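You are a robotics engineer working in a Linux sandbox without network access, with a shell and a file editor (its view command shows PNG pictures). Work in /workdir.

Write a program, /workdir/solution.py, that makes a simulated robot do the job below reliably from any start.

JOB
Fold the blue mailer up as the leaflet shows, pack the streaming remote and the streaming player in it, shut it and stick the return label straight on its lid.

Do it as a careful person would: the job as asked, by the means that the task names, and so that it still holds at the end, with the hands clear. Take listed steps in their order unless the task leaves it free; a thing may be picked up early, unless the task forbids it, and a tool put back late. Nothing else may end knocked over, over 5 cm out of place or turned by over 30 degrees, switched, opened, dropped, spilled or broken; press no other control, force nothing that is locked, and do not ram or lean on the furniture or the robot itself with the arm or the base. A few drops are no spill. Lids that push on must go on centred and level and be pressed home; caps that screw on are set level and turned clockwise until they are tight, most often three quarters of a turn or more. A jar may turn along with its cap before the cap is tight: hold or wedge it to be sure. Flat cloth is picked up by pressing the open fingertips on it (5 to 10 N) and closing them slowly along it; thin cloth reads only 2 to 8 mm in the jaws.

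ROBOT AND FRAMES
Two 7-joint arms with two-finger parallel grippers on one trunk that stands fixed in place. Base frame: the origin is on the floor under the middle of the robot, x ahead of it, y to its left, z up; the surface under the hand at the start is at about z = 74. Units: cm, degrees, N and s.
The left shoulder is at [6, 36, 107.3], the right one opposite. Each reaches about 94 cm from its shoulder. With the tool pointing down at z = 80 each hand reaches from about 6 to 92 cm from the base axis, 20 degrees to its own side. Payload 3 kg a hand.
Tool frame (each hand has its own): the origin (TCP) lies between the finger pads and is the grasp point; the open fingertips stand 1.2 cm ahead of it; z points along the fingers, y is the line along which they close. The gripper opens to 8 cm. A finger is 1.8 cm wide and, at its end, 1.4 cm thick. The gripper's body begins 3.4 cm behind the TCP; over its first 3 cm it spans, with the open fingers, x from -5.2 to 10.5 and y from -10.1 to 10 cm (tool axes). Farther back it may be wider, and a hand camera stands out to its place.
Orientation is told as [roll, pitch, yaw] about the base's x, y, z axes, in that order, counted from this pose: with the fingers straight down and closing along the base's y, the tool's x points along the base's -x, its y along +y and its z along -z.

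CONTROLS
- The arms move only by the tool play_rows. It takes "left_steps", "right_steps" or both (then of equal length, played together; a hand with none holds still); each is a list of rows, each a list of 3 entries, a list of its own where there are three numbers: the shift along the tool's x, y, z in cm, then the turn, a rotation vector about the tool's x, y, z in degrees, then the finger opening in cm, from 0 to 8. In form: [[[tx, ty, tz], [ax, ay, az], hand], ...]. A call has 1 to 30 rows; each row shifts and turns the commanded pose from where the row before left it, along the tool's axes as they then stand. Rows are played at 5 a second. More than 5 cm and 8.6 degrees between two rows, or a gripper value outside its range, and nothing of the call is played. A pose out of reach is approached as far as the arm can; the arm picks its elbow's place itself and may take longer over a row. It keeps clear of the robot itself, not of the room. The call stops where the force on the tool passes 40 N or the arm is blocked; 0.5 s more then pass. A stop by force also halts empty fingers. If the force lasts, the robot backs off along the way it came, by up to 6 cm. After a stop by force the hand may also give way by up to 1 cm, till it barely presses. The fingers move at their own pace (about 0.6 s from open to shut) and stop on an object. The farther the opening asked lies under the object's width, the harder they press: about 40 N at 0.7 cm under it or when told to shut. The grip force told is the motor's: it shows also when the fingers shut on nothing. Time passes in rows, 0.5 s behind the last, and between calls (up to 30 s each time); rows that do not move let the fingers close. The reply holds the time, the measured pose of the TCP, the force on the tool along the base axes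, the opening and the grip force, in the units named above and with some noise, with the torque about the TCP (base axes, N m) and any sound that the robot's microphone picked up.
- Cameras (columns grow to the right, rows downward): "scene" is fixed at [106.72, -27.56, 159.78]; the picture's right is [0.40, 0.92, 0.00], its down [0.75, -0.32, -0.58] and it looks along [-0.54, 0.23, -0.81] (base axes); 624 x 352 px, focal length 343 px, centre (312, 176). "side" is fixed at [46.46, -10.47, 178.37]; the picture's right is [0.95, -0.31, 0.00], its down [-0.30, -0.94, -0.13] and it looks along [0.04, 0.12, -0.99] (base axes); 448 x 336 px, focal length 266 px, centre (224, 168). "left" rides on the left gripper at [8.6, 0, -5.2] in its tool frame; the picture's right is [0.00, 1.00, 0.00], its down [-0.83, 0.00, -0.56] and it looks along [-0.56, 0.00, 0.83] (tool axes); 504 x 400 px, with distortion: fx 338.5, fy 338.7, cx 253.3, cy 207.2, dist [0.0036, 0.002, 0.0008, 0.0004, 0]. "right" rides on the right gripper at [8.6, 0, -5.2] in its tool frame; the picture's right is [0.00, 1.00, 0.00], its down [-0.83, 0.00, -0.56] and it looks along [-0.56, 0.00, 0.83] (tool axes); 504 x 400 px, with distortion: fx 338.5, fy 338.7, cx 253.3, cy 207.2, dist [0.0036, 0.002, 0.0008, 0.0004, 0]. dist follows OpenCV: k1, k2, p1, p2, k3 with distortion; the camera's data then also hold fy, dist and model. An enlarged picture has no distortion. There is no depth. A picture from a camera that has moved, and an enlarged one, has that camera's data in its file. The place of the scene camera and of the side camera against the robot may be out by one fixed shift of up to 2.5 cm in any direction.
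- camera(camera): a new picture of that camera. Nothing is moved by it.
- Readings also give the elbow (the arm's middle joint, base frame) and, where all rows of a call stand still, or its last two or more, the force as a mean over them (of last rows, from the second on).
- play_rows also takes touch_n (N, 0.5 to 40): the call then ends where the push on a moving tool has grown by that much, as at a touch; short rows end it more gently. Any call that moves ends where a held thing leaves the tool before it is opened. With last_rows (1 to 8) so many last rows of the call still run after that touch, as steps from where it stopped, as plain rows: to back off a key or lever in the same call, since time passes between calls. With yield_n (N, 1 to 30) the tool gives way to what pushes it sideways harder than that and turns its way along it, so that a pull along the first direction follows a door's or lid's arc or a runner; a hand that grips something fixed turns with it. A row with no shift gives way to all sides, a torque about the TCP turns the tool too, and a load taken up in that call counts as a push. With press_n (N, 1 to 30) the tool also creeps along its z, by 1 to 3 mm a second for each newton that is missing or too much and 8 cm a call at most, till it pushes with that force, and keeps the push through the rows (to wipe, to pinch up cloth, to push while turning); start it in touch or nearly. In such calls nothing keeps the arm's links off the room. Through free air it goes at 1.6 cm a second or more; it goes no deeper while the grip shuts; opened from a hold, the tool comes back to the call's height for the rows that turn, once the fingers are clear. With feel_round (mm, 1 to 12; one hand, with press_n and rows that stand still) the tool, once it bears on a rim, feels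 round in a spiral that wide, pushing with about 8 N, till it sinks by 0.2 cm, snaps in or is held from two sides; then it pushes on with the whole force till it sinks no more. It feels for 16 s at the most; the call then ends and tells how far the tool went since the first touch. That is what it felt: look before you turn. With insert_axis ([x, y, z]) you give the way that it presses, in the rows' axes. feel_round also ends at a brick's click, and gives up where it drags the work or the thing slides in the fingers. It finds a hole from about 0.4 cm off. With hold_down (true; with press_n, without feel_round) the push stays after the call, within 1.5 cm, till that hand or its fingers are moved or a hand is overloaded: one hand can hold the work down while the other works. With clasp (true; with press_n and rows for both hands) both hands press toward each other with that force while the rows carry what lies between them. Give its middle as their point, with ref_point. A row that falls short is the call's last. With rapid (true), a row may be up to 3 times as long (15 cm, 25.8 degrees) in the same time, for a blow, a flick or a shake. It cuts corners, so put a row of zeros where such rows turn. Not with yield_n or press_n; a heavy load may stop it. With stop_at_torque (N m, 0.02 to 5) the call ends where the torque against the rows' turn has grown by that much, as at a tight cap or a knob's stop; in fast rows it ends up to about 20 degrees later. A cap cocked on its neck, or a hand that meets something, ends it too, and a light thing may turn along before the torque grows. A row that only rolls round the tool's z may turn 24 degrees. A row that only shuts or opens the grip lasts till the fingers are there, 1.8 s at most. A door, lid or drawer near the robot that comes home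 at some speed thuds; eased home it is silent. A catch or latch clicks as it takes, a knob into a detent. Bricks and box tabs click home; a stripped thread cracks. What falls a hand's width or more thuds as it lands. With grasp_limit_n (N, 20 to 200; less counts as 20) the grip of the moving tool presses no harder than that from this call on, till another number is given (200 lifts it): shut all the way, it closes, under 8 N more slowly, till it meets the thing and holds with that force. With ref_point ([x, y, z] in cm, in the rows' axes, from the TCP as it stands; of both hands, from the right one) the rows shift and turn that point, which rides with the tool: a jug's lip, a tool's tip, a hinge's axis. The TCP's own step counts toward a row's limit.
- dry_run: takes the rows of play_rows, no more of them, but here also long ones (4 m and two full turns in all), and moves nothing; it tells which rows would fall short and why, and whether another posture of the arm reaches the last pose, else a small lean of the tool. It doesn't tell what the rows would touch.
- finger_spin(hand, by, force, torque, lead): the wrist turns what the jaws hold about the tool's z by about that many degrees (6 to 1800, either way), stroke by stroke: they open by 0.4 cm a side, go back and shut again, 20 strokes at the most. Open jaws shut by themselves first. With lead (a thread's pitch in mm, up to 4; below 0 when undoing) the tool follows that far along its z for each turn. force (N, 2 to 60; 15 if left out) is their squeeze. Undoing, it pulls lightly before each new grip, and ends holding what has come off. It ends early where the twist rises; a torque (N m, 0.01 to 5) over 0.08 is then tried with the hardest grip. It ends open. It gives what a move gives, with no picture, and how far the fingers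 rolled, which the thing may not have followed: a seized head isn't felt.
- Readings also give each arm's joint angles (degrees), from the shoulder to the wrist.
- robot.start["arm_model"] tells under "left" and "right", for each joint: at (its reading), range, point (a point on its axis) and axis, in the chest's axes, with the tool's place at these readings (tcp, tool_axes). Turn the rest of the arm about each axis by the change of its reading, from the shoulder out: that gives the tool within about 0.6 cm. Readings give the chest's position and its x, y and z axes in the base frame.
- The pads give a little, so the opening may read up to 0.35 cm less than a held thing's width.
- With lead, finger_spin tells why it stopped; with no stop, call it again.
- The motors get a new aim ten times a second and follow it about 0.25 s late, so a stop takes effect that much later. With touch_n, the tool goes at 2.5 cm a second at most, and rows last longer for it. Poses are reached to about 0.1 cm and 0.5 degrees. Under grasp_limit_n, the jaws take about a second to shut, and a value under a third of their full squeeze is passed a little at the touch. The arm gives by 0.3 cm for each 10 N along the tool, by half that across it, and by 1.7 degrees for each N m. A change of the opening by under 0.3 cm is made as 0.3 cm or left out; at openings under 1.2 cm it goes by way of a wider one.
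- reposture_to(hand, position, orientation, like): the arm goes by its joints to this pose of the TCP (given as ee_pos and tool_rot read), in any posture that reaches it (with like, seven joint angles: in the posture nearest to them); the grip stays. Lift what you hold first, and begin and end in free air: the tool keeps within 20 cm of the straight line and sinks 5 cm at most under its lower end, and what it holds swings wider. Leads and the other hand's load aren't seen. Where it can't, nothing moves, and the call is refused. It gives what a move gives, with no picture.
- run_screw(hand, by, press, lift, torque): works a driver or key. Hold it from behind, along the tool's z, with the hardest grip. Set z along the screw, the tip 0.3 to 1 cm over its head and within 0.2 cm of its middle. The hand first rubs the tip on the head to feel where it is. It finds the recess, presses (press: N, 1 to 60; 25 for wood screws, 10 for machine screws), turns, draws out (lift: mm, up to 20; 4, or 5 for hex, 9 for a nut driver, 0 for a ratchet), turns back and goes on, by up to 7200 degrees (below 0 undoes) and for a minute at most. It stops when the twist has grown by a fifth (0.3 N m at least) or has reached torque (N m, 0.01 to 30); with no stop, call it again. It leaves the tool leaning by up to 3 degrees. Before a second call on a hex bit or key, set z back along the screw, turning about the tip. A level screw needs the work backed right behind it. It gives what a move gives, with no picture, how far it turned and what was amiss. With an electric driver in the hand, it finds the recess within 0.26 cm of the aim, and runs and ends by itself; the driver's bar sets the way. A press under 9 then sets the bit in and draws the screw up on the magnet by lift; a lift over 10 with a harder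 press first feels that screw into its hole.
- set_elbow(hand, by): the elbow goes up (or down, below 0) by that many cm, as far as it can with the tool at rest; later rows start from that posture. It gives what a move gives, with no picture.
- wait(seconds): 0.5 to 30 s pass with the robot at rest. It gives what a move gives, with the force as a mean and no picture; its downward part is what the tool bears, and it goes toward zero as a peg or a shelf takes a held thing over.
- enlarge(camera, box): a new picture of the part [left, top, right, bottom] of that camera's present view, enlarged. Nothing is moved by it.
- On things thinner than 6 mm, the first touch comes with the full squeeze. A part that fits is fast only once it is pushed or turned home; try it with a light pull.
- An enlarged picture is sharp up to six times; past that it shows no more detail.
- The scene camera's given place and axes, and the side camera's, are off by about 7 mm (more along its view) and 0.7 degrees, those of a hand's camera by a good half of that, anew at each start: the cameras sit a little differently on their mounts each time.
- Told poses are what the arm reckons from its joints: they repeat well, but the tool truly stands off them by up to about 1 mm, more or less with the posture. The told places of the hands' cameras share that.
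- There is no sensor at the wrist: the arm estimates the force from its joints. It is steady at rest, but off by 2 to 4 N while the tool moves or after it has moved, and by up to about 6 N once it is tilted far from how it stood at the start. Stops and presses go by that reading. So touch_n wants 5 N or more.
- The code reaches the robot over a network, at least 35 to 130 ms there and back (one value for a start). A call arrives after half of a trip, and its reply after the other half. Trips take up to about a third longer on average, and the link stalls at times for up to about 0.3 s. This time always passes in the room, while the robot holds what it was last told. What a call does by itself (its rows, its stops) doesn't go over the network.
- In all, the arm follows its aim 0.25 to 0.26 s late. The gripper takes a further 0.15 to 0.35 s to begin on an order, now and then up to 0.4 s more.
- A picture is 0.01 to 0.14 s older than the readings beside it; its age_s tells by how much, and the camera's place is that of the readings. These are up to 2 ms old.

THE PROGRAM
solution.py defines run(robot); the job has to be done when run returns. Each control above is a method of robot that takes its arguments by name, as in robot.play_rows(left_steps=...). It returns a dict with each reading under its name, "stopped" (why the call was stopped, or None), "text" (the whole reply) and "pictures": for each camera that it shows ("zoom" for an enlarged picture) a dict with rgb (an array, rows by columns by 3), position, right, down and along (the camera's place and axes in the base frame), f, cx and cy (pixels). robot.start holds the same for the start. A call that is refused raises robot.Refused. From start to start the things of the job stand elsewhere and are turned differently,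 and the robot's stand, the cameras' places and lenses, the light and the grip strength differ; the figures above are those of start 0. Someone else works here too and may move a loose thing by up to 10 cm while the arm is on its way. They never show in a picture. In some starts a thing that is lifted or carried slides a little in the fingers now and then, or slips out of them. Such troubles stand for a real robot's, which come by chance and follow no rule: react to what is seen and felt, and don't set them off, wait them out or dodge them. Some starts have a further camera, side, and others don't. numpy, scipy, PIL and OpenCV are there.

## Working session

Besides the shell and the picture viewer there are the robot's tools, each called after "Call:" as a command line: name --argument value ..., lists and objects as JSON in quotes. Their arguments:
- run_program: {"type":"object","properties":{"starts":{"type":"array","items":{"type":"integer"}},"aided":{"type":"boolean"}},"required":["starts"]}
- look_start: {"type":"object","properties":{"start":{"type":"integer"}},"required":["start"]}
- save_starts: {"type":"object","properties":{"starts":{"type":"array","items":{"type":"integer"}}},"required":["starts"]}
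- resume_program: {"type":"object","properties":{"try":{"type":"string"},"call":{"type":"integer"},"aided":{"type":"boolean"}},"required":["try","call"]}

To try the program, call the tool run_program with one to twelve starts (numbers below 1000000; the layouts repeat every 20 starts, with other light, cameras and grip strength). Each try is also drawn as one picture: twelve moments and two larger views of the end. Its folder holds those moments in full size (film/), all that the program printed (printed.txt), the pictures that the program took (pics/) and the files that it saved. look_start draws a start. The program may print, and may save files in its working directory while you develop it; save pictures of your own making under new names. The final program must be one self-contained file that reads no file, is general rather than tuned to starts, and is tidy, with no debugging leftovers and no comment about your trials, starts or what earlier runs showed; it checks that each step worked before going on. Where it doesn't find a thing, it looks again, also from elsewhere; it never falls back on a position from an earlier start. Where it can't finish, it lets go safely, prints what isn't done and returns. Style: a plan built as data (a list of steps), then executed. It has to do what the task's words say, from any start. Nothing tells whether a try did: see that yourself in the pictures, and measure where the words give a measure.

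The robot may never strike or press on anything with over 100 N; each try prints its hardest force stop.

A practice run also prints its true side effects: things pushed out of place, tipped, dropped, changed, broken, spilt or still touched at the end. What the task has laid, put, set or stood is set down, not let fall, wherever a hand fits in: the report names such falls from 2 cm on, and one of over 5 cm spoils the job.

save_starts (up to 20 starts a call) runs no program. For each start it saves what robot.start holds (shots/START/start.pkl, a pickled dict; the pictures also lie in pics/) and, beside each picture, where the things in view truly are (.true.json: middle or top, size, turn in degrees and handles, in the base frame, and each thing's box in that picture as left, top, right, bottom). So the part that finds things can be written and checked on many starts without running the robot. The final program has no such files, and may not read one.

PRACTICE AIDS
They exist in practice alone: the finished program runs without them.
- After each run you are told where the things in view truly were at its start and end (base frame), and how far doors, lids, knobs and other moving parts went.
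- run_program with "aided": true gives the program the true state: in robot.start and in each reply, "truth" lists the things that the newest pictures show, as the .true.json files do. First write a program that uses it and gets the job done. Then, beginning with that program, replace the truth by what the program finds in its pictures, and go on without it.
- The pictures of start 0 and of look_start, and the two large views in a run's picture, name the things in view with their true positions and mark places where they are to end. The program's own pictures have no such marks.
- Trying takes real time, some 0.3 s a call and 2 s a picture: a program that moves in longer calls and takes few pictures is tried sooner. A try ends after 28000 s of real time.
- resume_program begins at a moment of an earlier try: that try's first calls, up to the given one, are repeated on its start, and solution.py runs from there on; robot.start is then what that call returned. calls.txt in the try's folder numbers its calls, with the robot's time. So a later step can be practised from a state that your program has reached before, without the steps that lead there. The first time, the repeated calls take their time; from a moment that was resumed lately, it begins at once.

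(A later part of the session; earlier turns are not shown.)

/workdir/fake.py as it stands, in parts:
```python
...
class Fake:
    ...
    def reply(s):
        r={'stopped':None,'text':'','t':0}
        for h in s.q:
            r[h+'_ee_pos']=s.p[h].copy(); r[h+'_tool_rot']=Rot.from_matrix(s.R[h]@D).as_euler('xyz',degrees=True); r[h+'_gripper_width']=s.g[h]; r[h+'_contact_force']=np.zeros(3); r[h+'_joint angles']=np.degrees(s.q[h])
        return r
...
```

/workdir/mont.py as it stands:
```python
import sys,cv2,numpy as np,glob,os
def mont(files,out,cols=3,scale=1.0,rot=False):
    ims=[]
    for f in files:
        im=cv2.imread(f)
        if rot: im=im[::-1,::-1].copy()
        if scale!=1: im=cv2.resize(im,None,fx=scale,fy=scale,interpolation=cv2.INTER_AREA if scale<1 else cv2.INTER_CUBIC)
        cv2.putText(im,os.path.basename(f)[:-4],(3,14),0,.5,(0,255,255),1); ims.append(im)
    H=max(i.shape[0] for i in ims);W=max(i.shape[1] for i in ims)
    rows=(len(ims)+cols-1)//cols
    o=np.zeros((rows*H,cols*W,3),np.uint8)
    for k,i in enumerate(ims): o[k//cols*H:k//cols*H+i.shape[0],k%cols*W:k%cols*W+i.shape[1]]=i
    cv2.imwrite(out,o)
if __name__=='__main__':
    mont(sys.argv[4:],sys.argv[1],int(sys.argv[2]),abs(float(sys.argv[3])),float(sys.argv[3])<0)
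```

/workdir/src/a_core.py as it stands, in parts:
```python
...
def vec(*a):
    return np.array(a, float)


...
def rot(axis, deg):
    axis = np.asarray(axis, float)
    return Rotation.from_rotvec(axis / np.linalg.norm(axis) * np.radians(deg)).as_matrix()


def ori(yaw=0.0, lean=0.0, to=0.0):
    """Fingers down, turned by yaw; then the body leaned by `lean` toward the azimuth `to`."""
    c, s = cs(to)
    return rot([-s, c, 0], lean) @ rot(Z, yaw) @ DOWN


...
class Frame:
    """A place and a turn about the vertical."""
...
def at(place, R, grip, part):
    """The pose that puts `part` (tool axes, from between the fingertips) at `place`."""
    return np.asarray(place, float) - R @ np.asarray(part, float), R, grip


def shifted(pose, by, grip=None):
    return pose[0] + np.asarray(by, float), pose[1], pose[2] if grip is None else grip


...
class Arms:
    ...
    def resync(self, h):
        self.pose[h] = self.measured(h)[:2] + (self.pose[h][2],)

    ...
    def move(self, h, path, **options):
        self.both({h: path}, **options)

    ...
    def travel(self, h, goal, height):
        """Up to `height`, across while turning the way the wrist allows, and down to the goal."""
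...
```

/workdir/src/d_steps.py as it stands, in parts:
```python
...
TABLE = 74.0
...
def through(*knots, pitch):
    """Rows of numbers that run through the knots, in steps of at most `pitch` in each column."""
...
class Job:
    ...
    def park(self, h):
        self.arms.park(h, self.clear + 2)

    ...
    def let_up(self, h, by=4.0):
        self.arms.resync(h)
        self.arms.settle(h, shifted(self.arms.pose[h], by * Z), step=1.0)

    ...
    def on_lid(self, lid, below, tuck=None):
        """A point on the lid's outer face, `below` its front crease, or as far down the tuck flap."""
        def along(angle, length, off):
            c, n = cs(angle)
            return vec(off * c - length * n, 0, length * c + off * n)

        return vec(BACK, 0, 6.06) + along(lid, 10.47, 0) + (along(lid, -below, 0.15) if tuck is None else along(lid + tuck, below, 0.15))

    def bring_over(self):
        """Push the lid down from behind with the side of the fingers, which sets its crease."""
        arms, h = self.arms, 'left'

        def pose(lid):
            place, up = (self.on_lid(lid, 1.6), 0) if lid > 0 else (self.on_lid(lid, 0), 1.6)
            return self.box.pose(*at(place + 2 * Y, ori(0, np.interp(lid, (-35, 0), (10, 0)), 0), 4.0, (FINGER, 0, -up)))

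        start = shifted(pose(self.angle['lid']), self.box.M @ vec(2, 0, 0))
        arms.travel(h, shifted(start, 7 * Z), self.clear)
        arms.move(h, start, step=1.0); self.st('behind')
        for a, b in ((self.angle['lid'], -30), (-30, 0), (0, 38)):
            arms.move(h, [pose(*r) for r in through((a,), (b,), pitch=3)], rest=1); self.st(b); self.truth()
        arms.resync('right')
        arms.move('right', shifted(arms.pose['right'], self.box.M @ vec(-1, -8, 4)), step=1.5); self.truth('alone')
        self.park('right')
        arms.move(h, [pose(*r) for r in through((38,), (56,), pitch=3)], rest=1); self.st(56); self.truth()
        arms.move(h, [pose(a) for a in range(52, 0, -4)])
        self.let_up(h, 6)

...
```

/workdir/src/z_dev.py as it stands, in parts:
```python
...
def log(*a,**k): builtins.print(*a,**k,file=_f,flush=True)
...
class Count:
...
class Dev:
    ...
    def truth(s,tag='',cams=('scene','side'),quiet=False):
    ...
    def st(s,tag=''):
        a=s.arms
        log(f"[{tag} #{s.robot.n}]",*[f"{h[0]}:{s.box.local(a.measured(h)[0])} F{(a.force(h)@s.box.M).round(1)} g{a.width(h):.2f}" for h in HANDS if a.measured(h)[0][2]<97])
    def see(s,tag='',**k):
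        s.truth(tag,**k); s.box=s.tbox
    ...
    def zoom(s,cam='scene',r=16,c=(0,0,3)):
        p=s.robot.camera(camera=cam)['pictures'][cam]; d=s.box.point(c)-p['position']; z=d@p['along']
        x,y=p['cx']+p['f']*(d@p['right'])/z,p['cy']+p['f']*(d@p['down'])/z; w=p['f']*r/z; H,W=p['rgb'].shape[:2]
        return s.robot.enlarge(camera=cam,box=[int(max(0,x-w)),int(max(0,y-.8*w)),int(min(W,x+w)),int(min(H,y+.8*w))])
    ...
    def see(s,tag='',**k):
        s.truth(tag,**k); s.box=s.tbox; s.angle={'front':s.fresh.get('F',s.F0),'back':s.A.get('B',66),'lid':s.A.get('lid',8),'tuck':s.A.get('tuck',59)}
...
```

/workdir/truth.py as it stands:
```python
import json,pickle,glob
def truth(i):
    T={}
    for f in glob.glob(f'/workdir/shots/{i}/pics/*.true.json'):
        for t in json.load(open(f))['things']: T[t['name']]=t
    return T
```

```bash
cd /workdir && python3 - <<'EOF'
s=open('src/d_steps.py').read()
old=s[s.index("        for a, b in ((self.angle['lid'], -30), (-30, 0), (0, 38)):"):]
new='''        arms.move(h, [pose(*r) for r in through((self.angle['lid'],), (0,), (38,), pitch=3)], rest=1); self.st(38); self.truth()
        arms.move(h, [pose(a) for a in range(34, -24, -4)])
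        self.let_up(h, 7)

    def tuck_in(self):
        """Turn the tuck flap in between the fingers, lead it behind the front wall and press the lid home."""
        arms, h = self.arms, 'left'

        def pose(lid, below, pitch, opening):
            return self.box.pose(*at(self.on_lid(lid, below) + Y, rot(Y, -pitch) @ ori(-90), opening, (0, opening / 2, 0)))

        def astride(lid, tuck):
            u, _, z = self.on_lid(lid, 4.2) - self.on_lid(lid, 3.7, tuck)
            return pose(lid, 4.2, np.degrees(np.arctan2(z, u)), np.hypot(u, z))

        def sweep(*knots):
            return [pose(*r) for r in through(*knots, pitch=(3, 0.3, 3, 0.5))]

        arms.travel(h, shifted(pose(-20, 1.5, -18, 8), 7 * Z), self.clear)
        arms.move(h, sweep((-20, 1.5, -18, 8), (-5, 2.3, -18, 8), (38, 2.3, -18, 8)), step=0.8, rest=1); self.st('on'); self.truth()
        arms.resync('right')
        arms.move('right', shifted(arms.pose['right'], self.box.M @ vec(-1, -8, 4)), step=1.5); self.truth('alone')
        self.park('right')
        arms.move(h, sweep((38, 2.3, -18, 8), (44, 2.3, -18, 8), (57, 4.2, -16, 7.4)), rest=1); self.st('down'); self.truth()
        knots = (57, 50), (57, 70), (57, 80), (57, 90), (56, 100), (56, 117), (61, 117), (66, 117)
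        for a, b in zip(knots, knots[1:]):
            arms.move(h, [astride(*r) for r in through(a, b, pitch=(1.5, 3))], rest=1); self.st(b); self.truth()
        self.zoom()
        arms.move(h, sweep((66, 4.2, 31, 4.5), (67, 4.2, 22, 5.8), (70, 4.2, 0, 7)), rest=1); self.st('opened'); self.truth()
        arms.move(h, sweep((70, 4.2, 0, 7), (80, 4.2, -10, 7), (92, 4.2, -10, 7)), rest=2); self.st('shut'); self.truth()
        self.let_up(h, 6); self.truth('left')
'''
s=s.replace(old,new)
open('src/d_steps.py','w').write(s)
EOF
cat > src/y_run.py <<'EOF'


def run(robot):
    robot=Count(robot)
    J=type('J',(Job,Dev),{})(robot); arms=J.arms
    J.see('start'); J.edge=36; J.clear=TABLE+20
    J.angle['lid']=J.A.get('lid',-56); J.bring_over(); J.see('over')
    J.tuck_in(); J.park('left'); J.see('end'); J.zoom()
EOF
./mk
```

```text
(no output)
```

Call:
resume_program --try "065_start12" --call 504 --aided true

```text
start 12: the program ran to its end; ended at 892 s after 65 calls; force stops 0; side effects: none; picture: runs/070_start12/film.png
truly, at the start (base frame, cm): blue mailer middle [55.3, -5.3, 74.1], turned -87.0 degrees; streaming remote middle [47.3, 25.4, 74.8], turned -68.0 degrees; blue mailer inside top [55.7, -5.3, 74.3], turned -87.0 degrees; streaming player middle [65.1, 24.0, 74.8], turned -109.0 degrees; return label middle [59.4, -44.0, 81.5], turned -78.0 degrees; blue mailer right inner wall middle [56.2, -24.1, 74.1], turned to 0.0 degrees (shut 90.0, open 0.0); blue mailer right wall top middle [56.1, -20.9, 74.1], turned to 0.0 degrees (shut 90.0, open 0.0); blue mailer right outer wall middle [55.9, -17.6, 74.1], turned to -0.0 degrees (shut 90.0, open 0.0); blue mailer right front ear middle [47.7, -17.1, 74.1], turned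 to -0.0 degrees (shut 90.0, open 0.0); blue mailer right back ear middle [64.1, -16.3, 74.1], turned to 0.0 degrees (shut 90.0, open 0.0); label feeder middle [63.4, -43.1, 77.7], turned -78.0 degrees; blue mailer front wall middle [47.0, -5.8, 74.1], turned to 0.0 degrees (shut 90.0, open 0.0); blue mailer right lid wing middle [72.4, -14.8, 74.1], turned to 0.0 degrees (shut 90.0, open 0.0); blue mailer left inner wall middle [54.3, 13.5, 74.1], turned to 0.0 degrees (shut 90.0, open 0.0); blue mailer back wall middle [63.6, -4.9, 74.1], turned to -0.0 degrees (shut 90.0, open 0.0); blue mailer left wall top middle [54.5, 10.2, 74.1], turned to 0.0 degrees (shut 90.0, open 0.0)
truly, at the end (base frame, cm): blue mailer middle [57.4, -2.9, 74.1], turned -91.0 degrees; streaming remote middle [57.1, -2.0, 75.1], turned -1.0 degrees; return label middle [59.4, -44.0, 81.5], turned -78.0 degrees; label feeder middle [63.4, -43.1, 77.7], turned -78.0 degrees; bottom letter boxes door middle [69.7, -70.6, 107.0], turned to 0.0 degrees (shut 0.0, open 105.0); network plug middle [71.6, -53.8, 74.6], turned 90.0 degrees; blue mailer right lid wing middle [57.4, -11.1, 82.5], turned to 91.5 degrees (shut 90.0, open 0.0); teal t-shirt middle [78.0, 43.3, 78.1], its own corners (two of the hem, then the upper outer ends) [[84.4, 43.3, 74.6], [78.3, 43.1, 74.6], [74.5, 52.7, 74.6], [83.0, 35.2, 74.6]], the middle of its top edge [70.4, 46.2, 75.1], 18% lying open; blue mailer right wall top middle [57.3, -12.0, 80.1], turned to 85.6 degrees (shut 90.0, open 0.0); network plug middle [71.6, -58.2, 74.6], turned 90.0 degrees
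truly, parts that move: blue mailer right inner wall turns from 90 (shut) to 0 (open) degrees: 0 at the start, 0 to 93.7 on the way, 93.6 at the end; blue mailer right wall top turns from 90 (shut) to 0 (open) degrees: 0 at the start, 0 to 85.6 on the way, 85.6 at the end; blue mailer right outer wall turns from 90 (shut) to 0 (open) degrees: -0 at the start, -0 to 90 on the way, 89.6 at the end; blue mailer right front ear turns from 90 (shut) to 0 (open) degrees: -0 at the start, -0 to -0 on the way, -0 at the end; blue mailer right back ear turns from 90 (shut) to 0 (open) degrees: 0 at the start, 0 to 0 on the way, 0 at the end; blue mailer front wall turns from 90 (shut) to 0 (open) degrees: 0 at the start, 0 to 91 on the way, 90.9 at the end; blue mailer right lid wing turns from 90 (shut) to 0 (open) degrees: 0 at the start, 0 to 91.5 on the way, 91.5 at the end; blue mailer left inner wall turns from 90 (shut) to 0 (open) degrees: 0 at the start, 0 to 97.2 on the way, 97.2 at the end
```

```bash
cd /workdir && ./lg2; python3 mont.py v/a.png 3 0.8 $(ls -d runs/* | tail -1)/pics/*zoom.png
```

```text
/workdir/runs/070_start12
  <start #2> B=89 F=89 lid=-54 tuck=59 | box [55.7 -2.8] -1.2 z 74.1 tilt 0
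[behind #4] l:[16.63  2.   10.29] F[ 1.6 -0.9  1.2] g3.96 r:[-3.79 -8.67  6.84] F[-3.   0.5 14. ] g0.00
[38 #6] l:[ 1.    1.86 13.16] F[3.1 0.2 0.9] g3.96 r:[-3.78 -8.66  6.84] F[-2.5  0.7 14.1] g0.00
  < #8> B=91 F=89 lid=36 tuck=59 | box [55.7 -2.8] -1.2 z 74.1 tilt 0
  <over #12> B=91 F=89 lid=7 tuck=59 | box [55.7 -2.8] -1.2 z 74.1 tilt 0
[on #15] l:[-3.29  0.98 13.88] F[ 2.5 -0.8  1.5] g7.96 r:[-3.75 -8.66  6.84] F[-2.6  1.5 14.3] g0.00
  < #17> B=91 F=90 lid=36 tuck=60 | box [55.7 -2.8] -1.2 z 74.1 tilt 0
  <alone #20> B=91 F=90 lid=35 tuck=60 | box [55.58 -2.8 ] -1.0 z 74.1 tilt 0
    swing@22 r [-12 -24   0 144   0  61 -12] 
[down #24] l:[-3.28  0.96 10.7 ] F[ 1.  -1.6  2.7] g7.55
  < #26> B=91 F=90 lid=48 tuck=62 | box [54.7  -2.78] -0.6 z 74.1 tilt 0
[(57, 70) #27] l:[-3.07  1.    9.72] F[1.4 1.3 1.7] g6.62
  < #29> B=91 F=90 lid=52 tuck=81 | box [55.28 -2.8 ] -1.0 z 74.1 tilt 0
[(57, 80) #30] l:[-2.91  0.98  9.45] F[ 0.1 -1.1  1.1] g6.09
  < #32> B=91 F=90 lid=55 tuck=84 | box [55.62 -2.8 ] -1.0 z 74.1 tilt 0
[(57, 90) #33] l:[-2.63  1.    9.22] F[-0.6 -0.   1. ] g5.85
  < #35> B=91 F=90 lid=58 tuck=84 | box [56.08 -2.84] -0.8 z 74.1 tilt 0
[(56, 100) #36] l:[-2.3   0.98  9.2 ] F[-1.2  1.5  2.8] g5.19
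  < #38> B=91 F=90 lid=59 tuck=83 | box [56.78 -2.86] -0.8 z 74.1 tilt 0
[(56, 117) #39] l:[-1.79  1.01  9.05] F[-0.1 -0.3  1.8] g4.29
  < #41> B=91 lid=62 tuck=82 | box [57.73 -2.9 ] -0.9 z 74.1 tilt 0
[(61, 117) #42] l:[-2.03  0.94  8.39] F[-0.7 -0.5  1.6] g4.29
  < #44> B=91 lid=67 tuck=78 | box [57.98 -2.9 ] -0.9 z 74.1 tilt 0
[(66, 117) #45] l:[-2.22  0.99  7.68] F[-1.8 -1.4  0.3] g4.29
  < #47> B=91 lid=72 tuck=74 | box [58.18 -2.88] -1.0 z 74.1 tilt 0
[opened #50] l:[-3.92  0.96  8.4 ] F[ 0.1 -1.   1.1] g6.84
  < #52> B=91 F=90 lid=73 tuck=60 | box [57.7 -3. ] -1.2 z 74.1 tilt 0
[shut #53] l:[-4.24  0.94  7.15] F[-0.3  0.6 14.4] g6.97
  < #55> B=91 F=91 lid=86 tuck=44 | box [57.68 -3.  ] -1.0 z 74.1 tilt 0
  <left #58> B=91 F=91 lid=52 tuck=47 | box [57.42 -2.92] -1.0 z 74.1 tilt 0
    swing@60 l [-11 -24   0 144   0  61 -11] 
  <end #63> | box [57.4 -2.9] -1.0 z 74.1 tilt 0
```

```bash
cd /workdir && python3 - <<'EOF'
s=open('src/d_steps.py').read()
old=s[s.index("        def astride(lid, tuck):\n            u, _, z = self.on_lid(lid, 4.2)"):]
new='''        def astride(lid, below, tuck):
            u, _, z = self.on_lid(lid, below) - self.on_lid(lid, 3.8, tuck)
            return pose(lid, below, np.degrees(np.arctan2(z, u)), np.hypot(u, z))

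        def sweep(shape, *knots):
            return [shape(*r) for r in through(*knots, pitch=(2, 0.3, 3, 0.5)[:len(knots[0])])]

        arms.travel(h, shifted(pose(-20, 1.5, -18, 8), 7 * Z), self.clear)
        arms.move(h, sweep(pose, (-20, 1.5, -18, 8), (-5, 2.3, -18, 8), (38, 2.3, -20, 8), (38, 2.6, -28, 7.4), (38, 4.4, -32, 7.6)), step=0.8, rest=1); self.st('on'); self.truth()
        knots = (38, 4.4, 50), (38, 4.8, 70), (38, 5.5, 90), (38, 5.5, 116)
        for a, b in zip(knots, knots[1:]):
            arms.move(h, sweep(astride, a, b), rest=1); self.st(b); self.truth()
        arms.resync('right')
        arms.move('right', shifted(arms.pose['right'], self.box.M @ vec(-1, -8, 4)), step=1.5); self.truth('alone')
        self.park('right')
        knots = (38, 5.5, 116), (55, 5.5, 116), (62, 5.5, 116), (69, 5.5, 116)
        for a, b in zip(knots, knots[1:]):
            arms.move(h, sweep(astride, a, b), rest=1); self.st(b); self.truth()
        self.zoom()
        arms.move(h, sweep(pose, (69, 5.5, 20, 5.3), (69, 5.5, 12, 6.8), (72, 5.5, -8, 7.5)), rest=1); self.st('opened'); self.truth()
        self.let_up(h, 6); self.truth('left')
        arms.travel(h, self.box.pose(vec(-3.5, 0, 11), ori(), 6.0), TABLE + 12)
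        arms.move(h, self.box.pose(vec(-3.5, 0, 5.9), ori(), 6.0), step=0.3, rest=2); self.st('home'); self.truth()
        self.let_up(h, 6); self.truth('left')
'''
s=s.replace(old,new)
open('src/d_steps.py','w').write(s)
EOF
cat > src/y_run.py <<'EOF'


def run(robot):
    robot=Count(robot)
    J=type('J',(Job,Dev),{})(robot); arms=J.arms
    J.see('start'); J.edge=36; J.clear=TABLE+20
    J.tuck_in(); J.park('left'); J.see('end'); J.zoom()
EOF
./mk
```

```text
(no output)
```

Call:
resume_program --try "070_start12" --call 516 --aided true

```text
start 12: the program ran to its end; ended at 900 s after 53 calls; force stops 0; side effects: none; picture: runs/071_start12/film.png
truly, at the start (base frame, cm): blue mailer middle [55.3, -5.3, 74.1], turned -87.0 degrees; streaming remote middle [47.3, 25.4, 74.8], turned -68.0 degrees; blue mailer inside top [55.7, -5.3, 74.3], turned -87.0 degrees; streaming player middle [65.1, 24.0, 74.8], turned -109.0 degrees; return label middle [59.4, -44.0, 81.5], turned -78.0 degrees; blue mailer right inner wall middle [56.2, -24.1, 74.1], turned to 0.0 degrees (shut 90.0, open 0.0); blue mailer right wall top middle [56.1, -20.9, 74.1], turned to 0.0 degrees (shut 90.0, open 0.0); blue mailer right outer wall middle [55.9, -17.6, 74.1], turned to -0.0 degrees (shut 90.0, open 0.0); blue mailer right front ear middle [47.7, -17.1, 74.1], turned to -0.0 degrees (shut 90.0, open 0.0); blue mailer right back ear middle [64.1, -16.3, 74.1], turned to 0.0 degrees (shut 90.0, open 0.0); label feeder middle [63.4, -43.1, 77.7], turned -78.0 degrees; blue mailer front wall middle [47.0, -5.8, 74.1], turned to 0.0 degrees (shut 90.0, open 0.0); blue mailer right lid wing middle [72.4, -14.8, 74.1], turned to 0.0 degrees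 (shut 90.0, open 0.0); blue mailer left inner wall middle [54.3, 13.5, 74.1], turned to 0.0 degrees (shut 90.0, open 0.0); blue mailer back wall middle [63.6, -4.9, 74.1], turned to -0.0 degrees (shut 90.0, open 0.0); blue mailer left wall top middle [54.5, 10.2, 74.1], turned to 0.0 degrees (shut 90.0, open 0.0)
truly, at the end (base frame, cm): return label middle [59.4, -44.0, 81.5], turned -78.0 degrees; label feeder middle [63.4, -43.1, 77.7], turned -78.0 degrees; bottom letter boxes door middle [69.7, -70.6, 107.0], turned to 0.0 degrees (shut 0.0, open 105.0); network plug middle [71.6, -53.8, 74.6], turned 90.0 degrees; teal t-shirt middle [78.0, 43.3, 78.1], its own corners (two of the hem, then the upper outer ends) [[84.4, 43.3, 74.6], [78.3, 43.1, 74.6], [74.5, 52.7, 74.6], [83.0, 35.2, 74.6]], the middle of its top edge [70.4, 46.2, 75.1], 18% lying open; blue mailer right wall top middle [56.4, -11.8, 80.1], turned to 85.6 degrees (shut 90.0, open 0.0); network plug middle [71.6, -58.2, 74.6], turned 90.0 degrees
truly, parts that move: blue mailer right inner wall turns from 90 (shut) to 0 (open) degrees: 0 at the start, 0 to 93.7 on the way, 93.6 at the end; blue mailer right wall top turns from 90 (shut) to 0 (open) degrees: 0 at the start, 0 to 85.6 on the way, 85.6 at the end; blue mailer right outer wall turns from 90 (shut) to 0 (open) degrees: -0 at the start, -0 to 90 on the way, 89.5 at the end; blue mailer right front ear turns from 90 (shut) to 0 (open) degrees: -0 at the start, -0 to -0 on the way, -0 at the end; blue mailer right back ear turns from 90 (shut) to 0 (open) degrees: 0 at the start, 0 to 0 on the way, 0 at the end; blue mailer front wall turns from 90 (shut) to 0 (open) degrees: 0 at the start, 0 to 89.5 on the way, 89.2 at the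 end; blue mailer right lid wing turns from 90 (shut) to 0 (open) degrees: 0 at the start, 0 to 91.5 on the way, 91.5 at the end; blue mailer left inner wall turns from 90 (shut) to 0 (open) degrees: 0 at the start, 0 to 97.2 on the way, 97.2 at the end
```

```bash
cd /workdir && ./lg2; python3 mont.py v/a.png 3 0.8 $(ls -d runs/* | tail -1)/pics/*zoom.png
```

```text
/workdir/runs/071_start12
  <start #2> B=91 F=89 lid=7 tuck=59 | box [55.7 -2.8] -1.2 z 74.1 tilt 0
[on #5] l:[-1.46  0.96 12.91] F[3.3 0.6 2.5] g7.66 r:[-3.74 -8.71  6.84] F[-2.7  1.4 14.3] g0.00
  < #7> B=91 F=90 lid=36 tuck=60 | box [55.68 -2.8 ] -1.0 z 74.1 tilt 0
[(38, 4.8, 70) #8] l:[-1.41  0.94 11.95] F[ 2.5 -0.3  2.6] g7.37 r:[-3.74 -8.72  6.85] F[-0.8  3.  12.9] g0.00
  < #10> B=91 F=90 lid=37 tuck=70 | box [55.68 -2.8 ] -1.0 z 74.1 tilt 0
[(38, 5.5, 90) #11] l:[-0.94  0.93 11.13] F[0.1 0.9 2.2] g6.82 r:[-3.74 -8.72  6.85] F[ 0.   3.4 12.3] g0.00
  < #13> B=91 F=90 lid=37 tuck=90 | box [55.68 -2.8 ] -1.0 z 74.1 tilt 0
[(38, 5.5, 116) #14] l:[-0.32  0.9  10.57] F[-0.2 -0.2  2.7] g5.26 r:[-3.73 -8.71  6.84] F[-3.9  1.3 16.4] g0.00
  < #16> B=91 F=90 lid=38 tuck=116 | box [55.7 -2.8] -1.2 z 74.1 tilt 0
  <alone #19> B=91 F=90 lid=38 tuck=115 | box [55.82 -2.72] -1.0 z 74.1 tilt 0
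    swing@21 r [-10 -24  -1 144   0  61 -11] 
[(55, 5.5, 116) #23] l:[-1.31  0.92  8.72] F[0.8 1.1 2.5] g5.26
  < #25> B=91 F=90 lid=57 tuck=109 | box [56.28 -2.8 ] -1.0 z 74.1 tilt 0
[(62, 5.5, 116) #26] l:[-1.62  0.91  7.92] F[0.9 0.4 3.2] g5.21
  < #28> B=91 F=89 lid=65 tuck=105 | box [56.52 -2.76] -0.8 z 74.1 tilt 0
[(69, 5.5, 116) #29] l:[-1.72  0.95  7.2 ] F[0.6 0.3 3.9] g5.43
  < #31> B=91 F=89 lid=69 tuck=103 | box [56.62 -2.8 ] -1.0 z 74.2 tilt 0
[opened #34] l:[-3.03  0.92  8.29] F[ 1.1 -0.8  1.8] g7.46
  < #36> B=91 F=89 lid=72 tuck=102 | box [56.32 -2.8 ] -1.0 z 74.1 tilt 0
  <left #39> B=91 F=89 lid=72 tuck=102 | box [56.32 -2.8 ] -1.0 z 74.1 tilt 0
[home #41] l:[-3.45  0.09  6.  ] F[ 1.  -0.5  1.2] g5.96
  < #43> B=91 F=89 lid=90 tuck=89 | box [56.6  -2.74] -1.3 z 74.1 tilt 0
  <left #46> B=91 F=89 lid=90 tuck=89 | box [56.6  -2.74] -1.3 z 74.1 tilt 0
    swing@48 l [-10 -24  -1 144  -1  61 -11] 
  <end #51> | box [56.6 -2.7] -1.0 z 74.1 tilt 0
```

```bash
cd /workdir && python3 - <<'EOF'
s=open('src/d_steps.py').read()
s=s.replace("knots = (38, 4.4, 50), (38, 4.8, 70), (38, 5.5, 90), (38, 5.5, 116)","knots = (38, 4.4, 50), (38, 4.8, 70), (38, 6, 95), (38, 6, 121)")
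s=s.replace("knots = (38, 5.5, 116), (55, 5.5, 116), (62, 5.5, 116), (69, 5.5, 116)","knots = (38, 6, 121), (60, 6, 123), (70, 6, 123)")
s=s.replace("sweep(pose, (69, 5.5, 20, 5.3), (69, 5.5, 12, 6.8), (72, 5.5, -8, 7.5))","sweep(pose, (70, 6, 19, 5.3), (70, 6, 10, 7), (73, 6, -8, 8))")
open('src/d_steps.py','w').write(s)
EOF
cat > src/y_run.py <<'EOF'


def run(robot):
    robot=Count(robot)
    J=type('J',(Job,Dev),{})(robot); arms=J.arms
    J.see('start'); J.edge=36; J.clear=TABLE+20
    log([ (k,v) for k,v in J.T.items() if 'label' in k])
    L=Frame((59.4,-44.0,81.5),12)
    for tip,R in (((-4,0,10),ori(0)),((-6,1,7),ori(90,45,180)),((-6.5,0,1.5),ori(90,45,180))):
        arms.travel('right',L.pose(vec(*tip),R,3.0),TABLE+18); r=robot.camera(camera='right'); log(arms.reply['right_joint angles'])
    log(r['truth'])
    robot.enlarge(camera='scene',box=[140,90,240,170])
EOF
./mk
```

```text
(no output)
```

Call:
resume_program --try "071_start12" --call 565 --aided true

```text
start 12: the program crashed; ended at 921 s after 10 calls; force stops 0; side effects: sd leaflet is still touched; picture: runs/072_start12/film.png
truly, at the start (base frame, cm): blue mailer middle [55.3, -5.3, 74.1], turned -87.0 degrees; streaming remote middle [47.3, 25.4, 74.8], turned -68.0 degrees; blue mailer inside top [55.7, -5.3, 74.3], turned -87.0 degrees; streaming player middle [65.1, 24.0, 74.8], turned -109.0 degrees; return label middle [59.4, -44.0, 81.5], turned -78.0 degrees; blue mailer right inner wall middle [56.2, -24.1, 74.1], turned to 0.0 degrees (shut 90.0, open 0.0); blue mailer right wall top middle [56.1, -20.9, 74.1], turned to 0.0 degrees (shut 90.0, open 0.0); blue mailer right outer wall middle [55.9, -17.6, 74.1], turned to -0.0 degrees (shut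 90.0, open 0.0); blue mailer right front ear middle [47.7, -17.1, 74.1], turned to -0.0 degrees (shut 90.0, open 0.0); blue mailer right back ear middle [64.1, -16.3, 74.1], turned to 0.0 degrees (shut 90.0, open 0.0); label feeder middle [63.4, -43.1, 77.7], turned -78.0 degrees; blue mailer front wall middle [47.0, -5.8, 74.1], turned to 0.0 degrees (shut 90.0, open 0.0); blue mailer right lid wing middle [72.4, -14.8, 74.1], turned to 0.0 degrees (shut 90.0, open 0.0); blue mailer left inner wall middle [54.3, 13.5, 74.1], turned to 0.0 degrees (shut 90.0, open 0.0); blue mailer back wall middle [63.6, -4.9, 74.1], turned to -0.0 degrees (shut 90.0, open 0.0); blue mailer left wall top middle [54.5, 10.2, 74.1], turned to 0.0 degrees (shut 90.0, open 0.0)
truly, at the end (base frame, cm): return label middle [59.4, -44.0, 81.5], turned -78.0 degrees; label feeder middle [63.4, -43.1, 77.7], turned -78.0 degrees; network plug middle [71.6, -53.8, 74.6], turned 90.0 degrees; network plug middle [71.6, -58.2, 74.6], turned 90.0 degrees; power plug middle [71.8, -63.8, 74.5], turned 90.0 degrees; bottom letter boxes door middle [69.7, -70.6, 107.0], turned to 0.0 degrees (shut 0.0, open 105.0); power plug middle [71.8, -68.2, 74.5], turned 90.0 degrees; blue mailer right wall top middle [56.4, -11.8, 80.1], turned to 85.6 degrees (shut 90.0, open 0.0); blue mailer right outer wall middle [56.4, -12.1, 77.1], turned to 89.5 degrees (shut 90.0, open 0.0); blue mailer right inner wall middle [56.4, -11.4, 77.2], turned to 93.6 degrees (shut 90.0, open 0.0); blue network lead middle [84.8, -56.0, 74.3]; black power lead middle [84.8, -66.0, 74.2]; teal t-shirt middle [78.0, 43.3, 78.1], its own corners (two of the hem, then the upper outer ends) [[84.4, 43.3, 74.6], [78.3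, 43.1, 74.6], [74.5, 52.7, 74.6], [83.0, 35.2, 74.6]], the middle of its top edge [70.4, 46.2, 75.1], 18% lying open; blue mailer lid middle [56.6, -2.7, 79.9], turned to 90.5 degrees (shut 90.0, open 0.0)
truly, parts that move: blue mailer right inner wall turns from 90 (shut) to 0 (open) degrees: 0 at the start, 0 to 93.6 on the way, 93.6 at the end; blue mailer right wall top turns from 90 (shut) to 0 (open) degrees: 0 at the start, 0 to 85.6 on the way, 85.6 at the end; blue mailer right outer wall turns from 90 (shut) to 0 (open) degrees: -0 at the start, -0 to 90 on the way, 89.5 at the end; blue mailer right front ear turns from 90 (shut) to 0 (open) degrees: -0 at the start, -0 to -0 on the way, -0 at the end; blue mailer right back ear turns from 90 (shut) to 0 (open) degrees: 0 at the start, 0 to 0 on the way, 0 at the end; blue mailer front wall turns from 90 (shut) to 0 (open) degrees: 0 at the start, 0 to 89.5 on the way, 89.2 at the end; blue mailer right lid wing turns from 90 (shut) to 0 (open) degrees: 0 at the start, 0 to 91.5 on the way, 91.5 at the end; blue mailer left inner wall turns from 90 (shut) to 0 (open) degrees: 0 at the start, 0 to 97.2 on the way, 97.2 at the end
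Traceback (most recent call last):
  File "solution.py", line 740, in run
    arms.travel('right',L.pose(vec(*tip),R,3.0),TABLE+18); r=robot.camera(camera='right'); log(arms.reply['right_joint angles'])
    ~~~~~~~~~~~^^^^^^^^^^^^^^^^^^^^^^^^^^^^^^^^^^^^^^^^^^
  File "solution.py", line 188, in travel
    self.settle(h, path + [goal], step=4.0)
    ~~~~~~~~~~~^^^^^^^^^^^^^^^^^^^^^^^^^^^^
  File "solution.py", line 146, in settle
    self.move(h, path, rest=2, **options)
    ~~~~~~~~~^^^^^^^^^^^^^^^^^^^^^^^^^^^^
  File "solution.py", line 142, in move
    self.both({h: path}, **options)
    ~~~~~~~~~^^^^^^^^^^^^^^^^^^^^^^
  File "solution.py", line 139, in both
    raise Trouble(stopped)
<run_path>.Trouble: stopped in row 17 (right hand): the arm was blocked (forearm on something outside); the commanded pose is now the measured one
```

```bash
cd /workdir && ./lg2 1500; python3 mont.py v/a.png 2 1.0 $(ls -d runs/* | tail -1)/pics/*{right,zoom}.png
```

```text
/workdir/runs/072_start12
  <start #2> | box [56.6 -2.7] -1.0 z 74.1 tilt 0
[('return label', {'name': 'return label', 'centre': [59.4, -44.0, 81.5], 'size': [6.0, 8.5, 0.0], 'yaw': -78.0, 'tilt': 0, 'foot_top_z': [81.4, 81.6], '_k': 1}), ('label feeder', {'name': 'label feeder', 'centre': [63.4, -43.1, 77.7], 'size': [12.0, 11.8, 7.5], 'yaw': -78.0, 'tilt': 0, 'foot_top_z': [74.0, 81.5], '_k': 1})]
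[-8.6, 5.0, -1.5, 136.0, 0.2, 39.0, -21.9]
  >> the right forearm leant on something, up to 6 N
[-106.7, 56.0, 73.5, 144.8, -134.3, 16.3, -24.8]
    swing@8 r [-11 -24   0 144   0  61 -11] 
  STOP@10 stopped in row 17 (right hand): the arm was blocked (forearm on something outside); the commanded pose is now 
  >> the right forearm leant on something, up to 18 N[ WARN:0@0.027] global loadsave.cpp:275 findDecoder imread_('runs/072_start12/pics/*zoom.png'): can't open/read file: check file path/integrity
Traceback (most recent call last):
  File "/workdir/mont.py", line 15, in <module>
    mont(sys.argv[4:],sys.argv[1],int(sys.argv[2]),abs(float(sys.argv[3])),float(sys.argv[3])<0)
    ~~~~^^^^^^^^^^^^^^^^^^^^^^^^^^^^^^^^^^^^^^^^^^^^^^^^^^^^^^^^^^^^^^^^^^^^^^^^^^^^^^^^^^^^^^^^
  File "/workdir/mont.py", line 9, in mont
    H=max(i.shape[0] for i in ims);W=max(i.shape[1] for i in ims)
  File "/workdir/mont.py", line 9, in <genexpr>
    H=max(i.shape[0] for i in ims);W=max(i.shape[1] for i in ims)
          ^^^^^^^
AttributeError: 'NoneType' object has no attribute 'shape'
```

View /workdir/v/a.png

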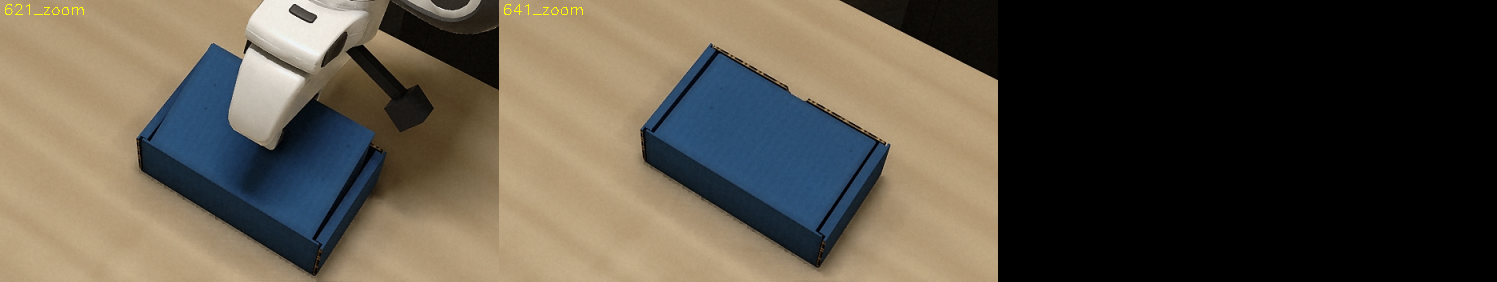

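View /workdir/runs/072_start12/film.png

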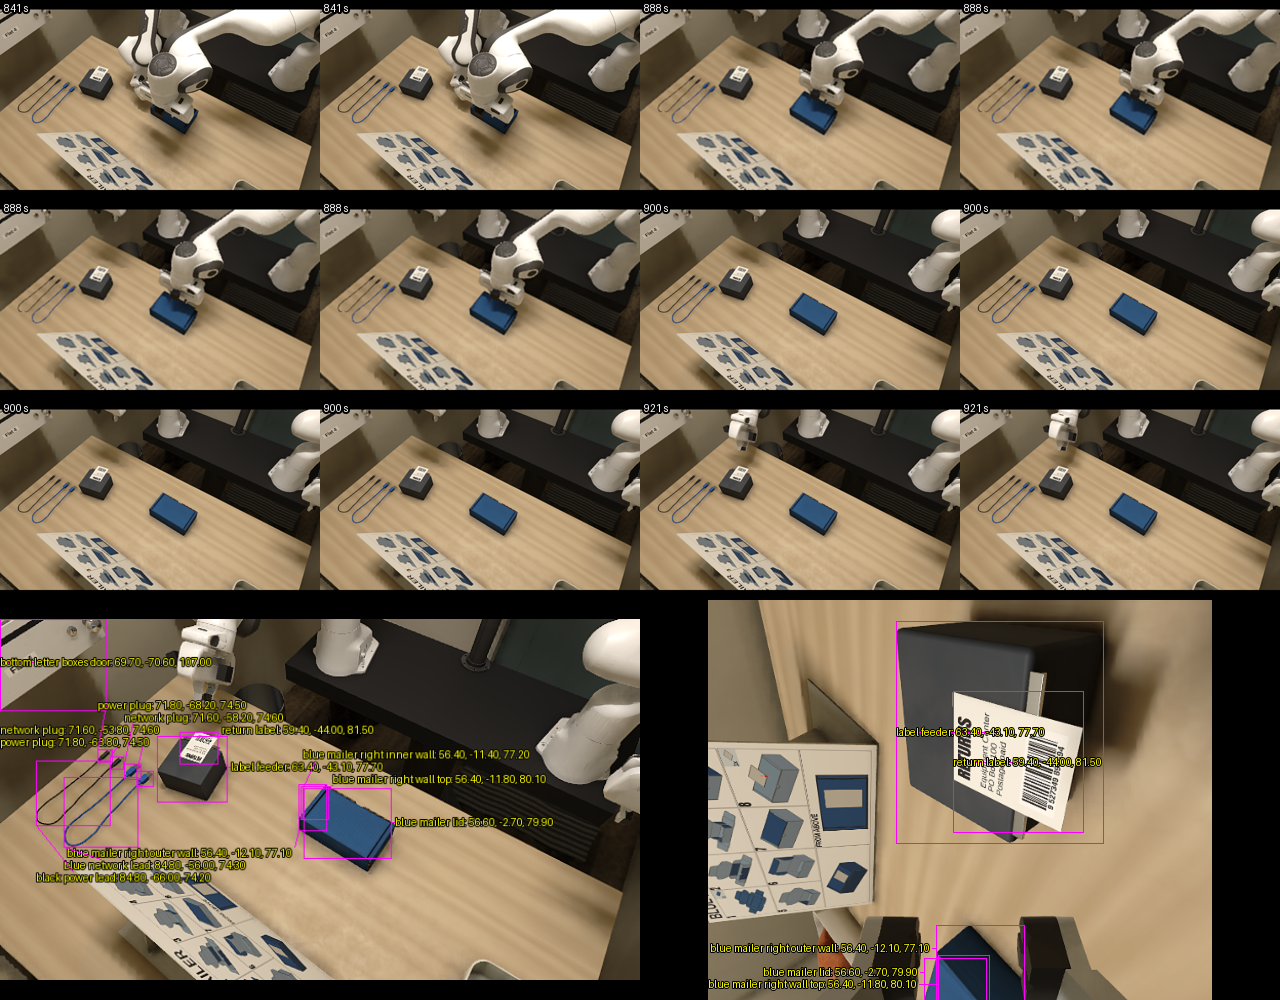

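```bash
cd /workdir && cat kin.py fake.py f1.py s3.py f3
```

```text
"offline Panda model: reach and arm-to-arm clearance"
import numpy as np
from scipy.spatial.transform import Rotation as Rot
DH=[(0,33.3,0),(0,0,-90),(0,31.6,90),(8.25,0,90),(-8.25,38.4,-90),(0,0,90),(8.8,0,90)]
LO=np.radians([-164,-99,-164,-174,-164,1,-164]); HI=np.radians([164,99,164,-6,164,213,164])
LIM={'right':(LO,HI),'left':(LO+np.radians([0]*6+[90]),HI+np.radians([0]*6+[90]))}
BASE={'left':np.array([6,36,74.]),'right':np.array([6,-36,74.])}
HOME=np.radians([0,-10,0,-140,0,130,45])
def fk(h,q):
    T=np.eye(4); T[:3,3]=BASE[h]; out=[]
    for (a,d,al),t in zip(DH,q):
        ca,sa=np.cos(np.radians(al)),np.sin(np.radians(al)); c,s=np.cos(t),np.sin(t)
        T=T@np.array([[c,-s,0,a],[s*ca,c*ca,-sa,-d*sa],[s*sa,c*sa,ca,d*ca],[0,0,0,1]]); out.append(T)
    E=np.eye(4); E[:3,:3]=Rot.from_euler('z',135,degrees=True).as_matrix(); E[2,3]=21.9
    return out+[T@E]          # last frame: fingertip
def ik(h,p,R,q,it=60):
    q=q.copy(); LO,HI=LIM[h]
    for _ in range(it):
        F=fk(h,q); e=np.r_[p-F[-1][:3,3],20*Rot.from_matrix(R@F[-1][:3,:3].T).as_rotvec()]
        J=np.array([np.r_[np.cross(T[:3,2],F[-1][:3,3]-T[:3,3]),20*T[:3,2]] for T in F[:7]]).T
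        Ji=J.T@np.linalg.inv(J@J.T+1.0*np.eye(6)); n=np.linalg.norm(e)
        mid=(HOME-q)*np.array([.3,.3,1,.3,.6,.3,.05])
        lim=np.maximum(0,LO+.25-q)-np.maximum(0,q-HI+.25)
        dq=Ji@(e*min(1,6/max(n,1e-9)))+(np.eye(7)-Ji@J)@(.15*mid+.8*lim)
        q=np.clip(q+dq,LO,HI)
        if n<.02 and np.abs(dq).max()<2e-3: break
    return q,n
CAPS=[(0,(0,0,-33.3),(0,0,-5),7),(1,(0,0,-6),(0,0,6),6.5),(2,(0,0,-22),(0,0,-7),6.5),(2,(0,0,-7),(8.25,4,0),6),(3,(0,0,-6),(0,0,6),6.5),(3,(0,0,4),(-8.25,8,0),6),(4,(0,0,-31),(0,0,-21),6),
 (4,(0,6,-20),(0,9,-6),3.5),(4,(0,6,0),(0,8,0),5),(5,(0,0,-1),(0,0,1),5),(5,(8.8,-1,0),(8.8,4,0),4.6),(6,(0,0,5),(0,0,7),4.5),(6,(0,0,8),(4.5,4.5,8),2.5),
 (7,(0,-7.5,-9),(0,7.5,-9),3),(7,(0,-8,-6.7),(0,8,-6.7),2.2),(7,(9.3,0,-8.2),(3,0,-11),1.8),(7,(-3.6,0,-7),(-3.6,0,-9),2)]
NAMES='base sh up up2 elb elb2 fore fore2 bulge w5 w6 w7 knob hand1 hand2 cam box'.split()
def caps(h,q):
    F=fk(h,q); t=np.linspace(0,1,6)[:,None]
    return np.array([(np.array(a)*(1-t)+np.array(b)*t)@F[i][:3,:3].T+F[i][:3,3] for i,a,b,r in CAPS])
RAD=np.array([c[3] for c in CAPS])
def gap(ql,qr):
    A,B=caps('left',ql),caps('right',qr)
    D=np.linalg.norm(A[:,None,:,None]-B[None,:,None,:],axis=-1).min((2,3))-RAD[:,None]-RAD[None]
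    i,j=np.unravel_index(D.argmin(),D.shape); return D[i,j],NAMES[i]+'/'+NAMES[j]
def own(h,q):
    A=caps(h,q); D=np.linalg.norm(A[:2,None,:,None]-A[None,8:,None,:],axis=-1).min((2,3))-RAD[:2,None]-RAD[None,8:]
    return D.min()
def margin(q,h):
    LO,HI=LIM[h]
    m=np.degrees(np.minimum(q-LO,HI-q)); return m.min(),m.argmin()+1
def reach(h,p,R,yaw):
    "from home, by way of an upright hand with this yaw"
    LO,HI=LIM[h]; q=HOME.copy(); q[6]=np.clip(np.radians(45-yaw)+np.arctan2(p[1]-BASE[h][1],p[0]-6),LO[6],HI[6]); q[0]=np.arctan2(p[1]-BASE[h][1],p[0]-6)
    return ik(h,p,R,q,200)
if __name__=='__main__':
    print(fk('left',np.radians([1.93,-14.77,-2.42,-145.77,-.82,131,45]))[-1].round(2))
    print(fk('right',np.radians([21.1,-6.2,5.4,-130.4,.7,124.2,71]))[-1].round(2))
"plays rows through the offline arm model; reports reach, joint margins, arm gap, table clearance"
import numpy as np, kin
from scipy.spatial.transform import Rotation as Rot
D=np.diag([-1.,1,-1])
class Fake:
    Refused=RuntimeError
    def __init__(s,verbose=True):
        s.q={};s.p={};s.R={};s.g={}; s.tag=''; s.stats={}; s.verbose=verbose
        for h,y in (('left',44),('right',-44)):
            s.q[h],_=kin.reach(h,np.array([46,y,104.]),D,0); s.p[h]=np.array([46,y,105.2]); s.R[h]=D; s.g[h]=8.
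        s.start=s.reply()
    def reply(s):
        r={'stopped':None,'text':'','t':0}
        for h in s.q:
            r[h+'_ee_pos']=s.p[h].copy(); r[h+'_tool_rot']=Rot.from_matrix(s.R[h]@D).as_euler('xyz',degrees=True); r[h+'_gripper_width']=s.g[h]; r[h+'_contact_force']=np.zeros(3); r[h+'_joint angles']=np.degrees(s.q[h])
        return r
    def play_rows(s,**kw):
        H=[h for h in s.q if h+'_steps' in kw]
        for k in range(len(kw[H[0]+'_steps'])):
            st=s.stats.setdefault(s.tag,dict(gap=(99,''),err=0,margin=(99,''),own=99,low=(99,'')))
            for h in H:
                t,a,g=kw[h+'_steps'][k]; assert np.linalg.norm(t)<=5 and np.linalg.norm(a)<=8.6 and 0<=g<=8,(t,a,g)
                s.p[h]=s.p[h]+s.R[h]@t; s.R[h]=s.R[h]@Rot.from_rotvec(a,degrees=True).as_matrix(); s.g[h]=g
                s.q[h],e=kin.ik(h,s.p[h]+1.2*s.R[h][:,2],s.R[h],s.q[h],4)
                F=kin.fk(h,s.q[h])[-1]; e=np.linalg.norm(F[:3,3]-s.p[h]-1.2*s.R[h][:,2])+np.degrees(Rot.from_matrix(F[:3,:3].T@s.R[h]).magnitude())/5
                m=kin.margin(s.q[h],h); st['err']=max(st['err'],e); st['margin']=min(st['margin'],(m[0],h[0]+str(m[1]))); st['own']=min(st['own'],kin.own(h,s.q[h]))
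                z=kin.caps(h,s.q[h])[3:,:,2].min(1)-kin.RAD[3:]-74; st['low']=min(st['low'],(z.min(),kin.NAMES[3+z.argmin()]))
            st['gap']=min(st['gap'],kin.gap(s.q['left'],s.q['right']))
        return s.reply()
    def reposture_to(s,hand,position,orientation,like):
        h=hand; s.p[h]=np.array(position); s.R[h]=Rot.from_euler('xyz',orientation,degrees=True).as_matrix()@D
        x,y,z,w=Rot.from_matrix(s.R[h]@D).as_quat(); m=-105*(1 if h=='left' else -1); yaw=(np.degrees(2*np.arctan2(z,w))-m+180)%360-180+m
        s.q[h],_=kin.reach(h,s.p[h]+1.2*s.R[h][:,2],s.R[h],yaw); return s.reply()
    def wait(s,**k): return s.reply()
    def report(s,only_bad=False):
        for t,a in s.stats.items():
            bad=a['gap'][0]<4.5 or a['err']>.3 or a['margin'][0]<4 or a['own']<3
            if bad or not only_bad: print(f"{'!!' if bad else '  '}{t:16s} gap{a['gap'][0]:5.1f} {a['gap'][1]:12s} err{a['err']:4.1f} margin{a['margin'][0]:4.0f} {a['margin'][1]} own{a['own']:4.0f} low{a['low'][0]:5.1f} {a['low'][1]}")
        s.stats={}
def load(files=('a_core.py','d_steps.py')):
    G={}; exec(''.join(open('/workdir/src/'+f).read() for f in files),G)
    G["Job"].zoom=G["Job"].st=G['Job'].truth=lambda *a,**k:None
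    return G
from fake import *
from truth import truth
import sys
from multiprocessing import Pool
globals().update(load())
Job.fake=True; Job.need=lambda *a:None
EDGE={0:39.3,1:30.7,2:33,3:40.3,4:42,5:41,6:46,7:40,8:38,9:33.7,10:27,11:29.3,12:36,13:36,14:40.7,15:37,16:29,17:26,18:41.7,19:42.7}
exec(open(sys.argv[1]).read())
def one(i):
    import io,contextlib
    T=truth(i); m=T['blue mailer']; f=Fake(); J=Job(f); J.box=Frame((*m['centre'][:2],74),m['yaw']+90); J.angle={'front':52}; J.edge=EDGE[i]; J.T=T
    J.lane=(T['return label']['centre'][1]+7+min(T[n]['centre'][1] for n in('streaming remote','streaming player'))-5)/2
    for n,*a in steps(J):
        f.tag=(n+str(a[0] if a else ""))[:15]; getattr(J,n)(*a)
    o=io.StringIO()
    with contextlib.redirect_stdout(o): print(i,end=' '); f.report(len(sys.argv)<3)
    return o.getvalue()
if __name__=='__main__': print(*Pool(2).map(one,[int(a) for a in sys.argv[2:]] or range(20)),sep='')
import os
def steps(J):
    J.box=Frame((float(os.environ.get('X',55)),J.lane+3,74),0); J.angle={'front':90,'back':89,'lid':-2}; J.clear=100
    return [('hold_rim',1,CORNER),('fold_wing',-1),('crease_tuck',-1)]
#!/bin/bash
python3 f1.py $1 | python3 -c "
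import sys,re,collections
D=collections.defaultdict(list); i=None
for l in sys.stdin:
    m=re.match(r'((?:\d+ )*)!!(\S+)\s+gap *(\S+) (\S+)\s+err *(\S+) margin *(\S+) (\S+)',l)
    if not m: continue
    if m[1]: i=m[1].split()[-1]
    D[m[2]].append((i,float(m[3]),m[4],float(m[5]),float(m[6]),m[7]))
for k,v in D.items():
    g=min(v,key=lambda a:a[1]); print(k,'| gap',g[1],g[2],'n',sum(a[1]<4 for a in v),'| err',[(a[0],a[3],a[5]) for a in v if a[3]>.3][:8])
"
```

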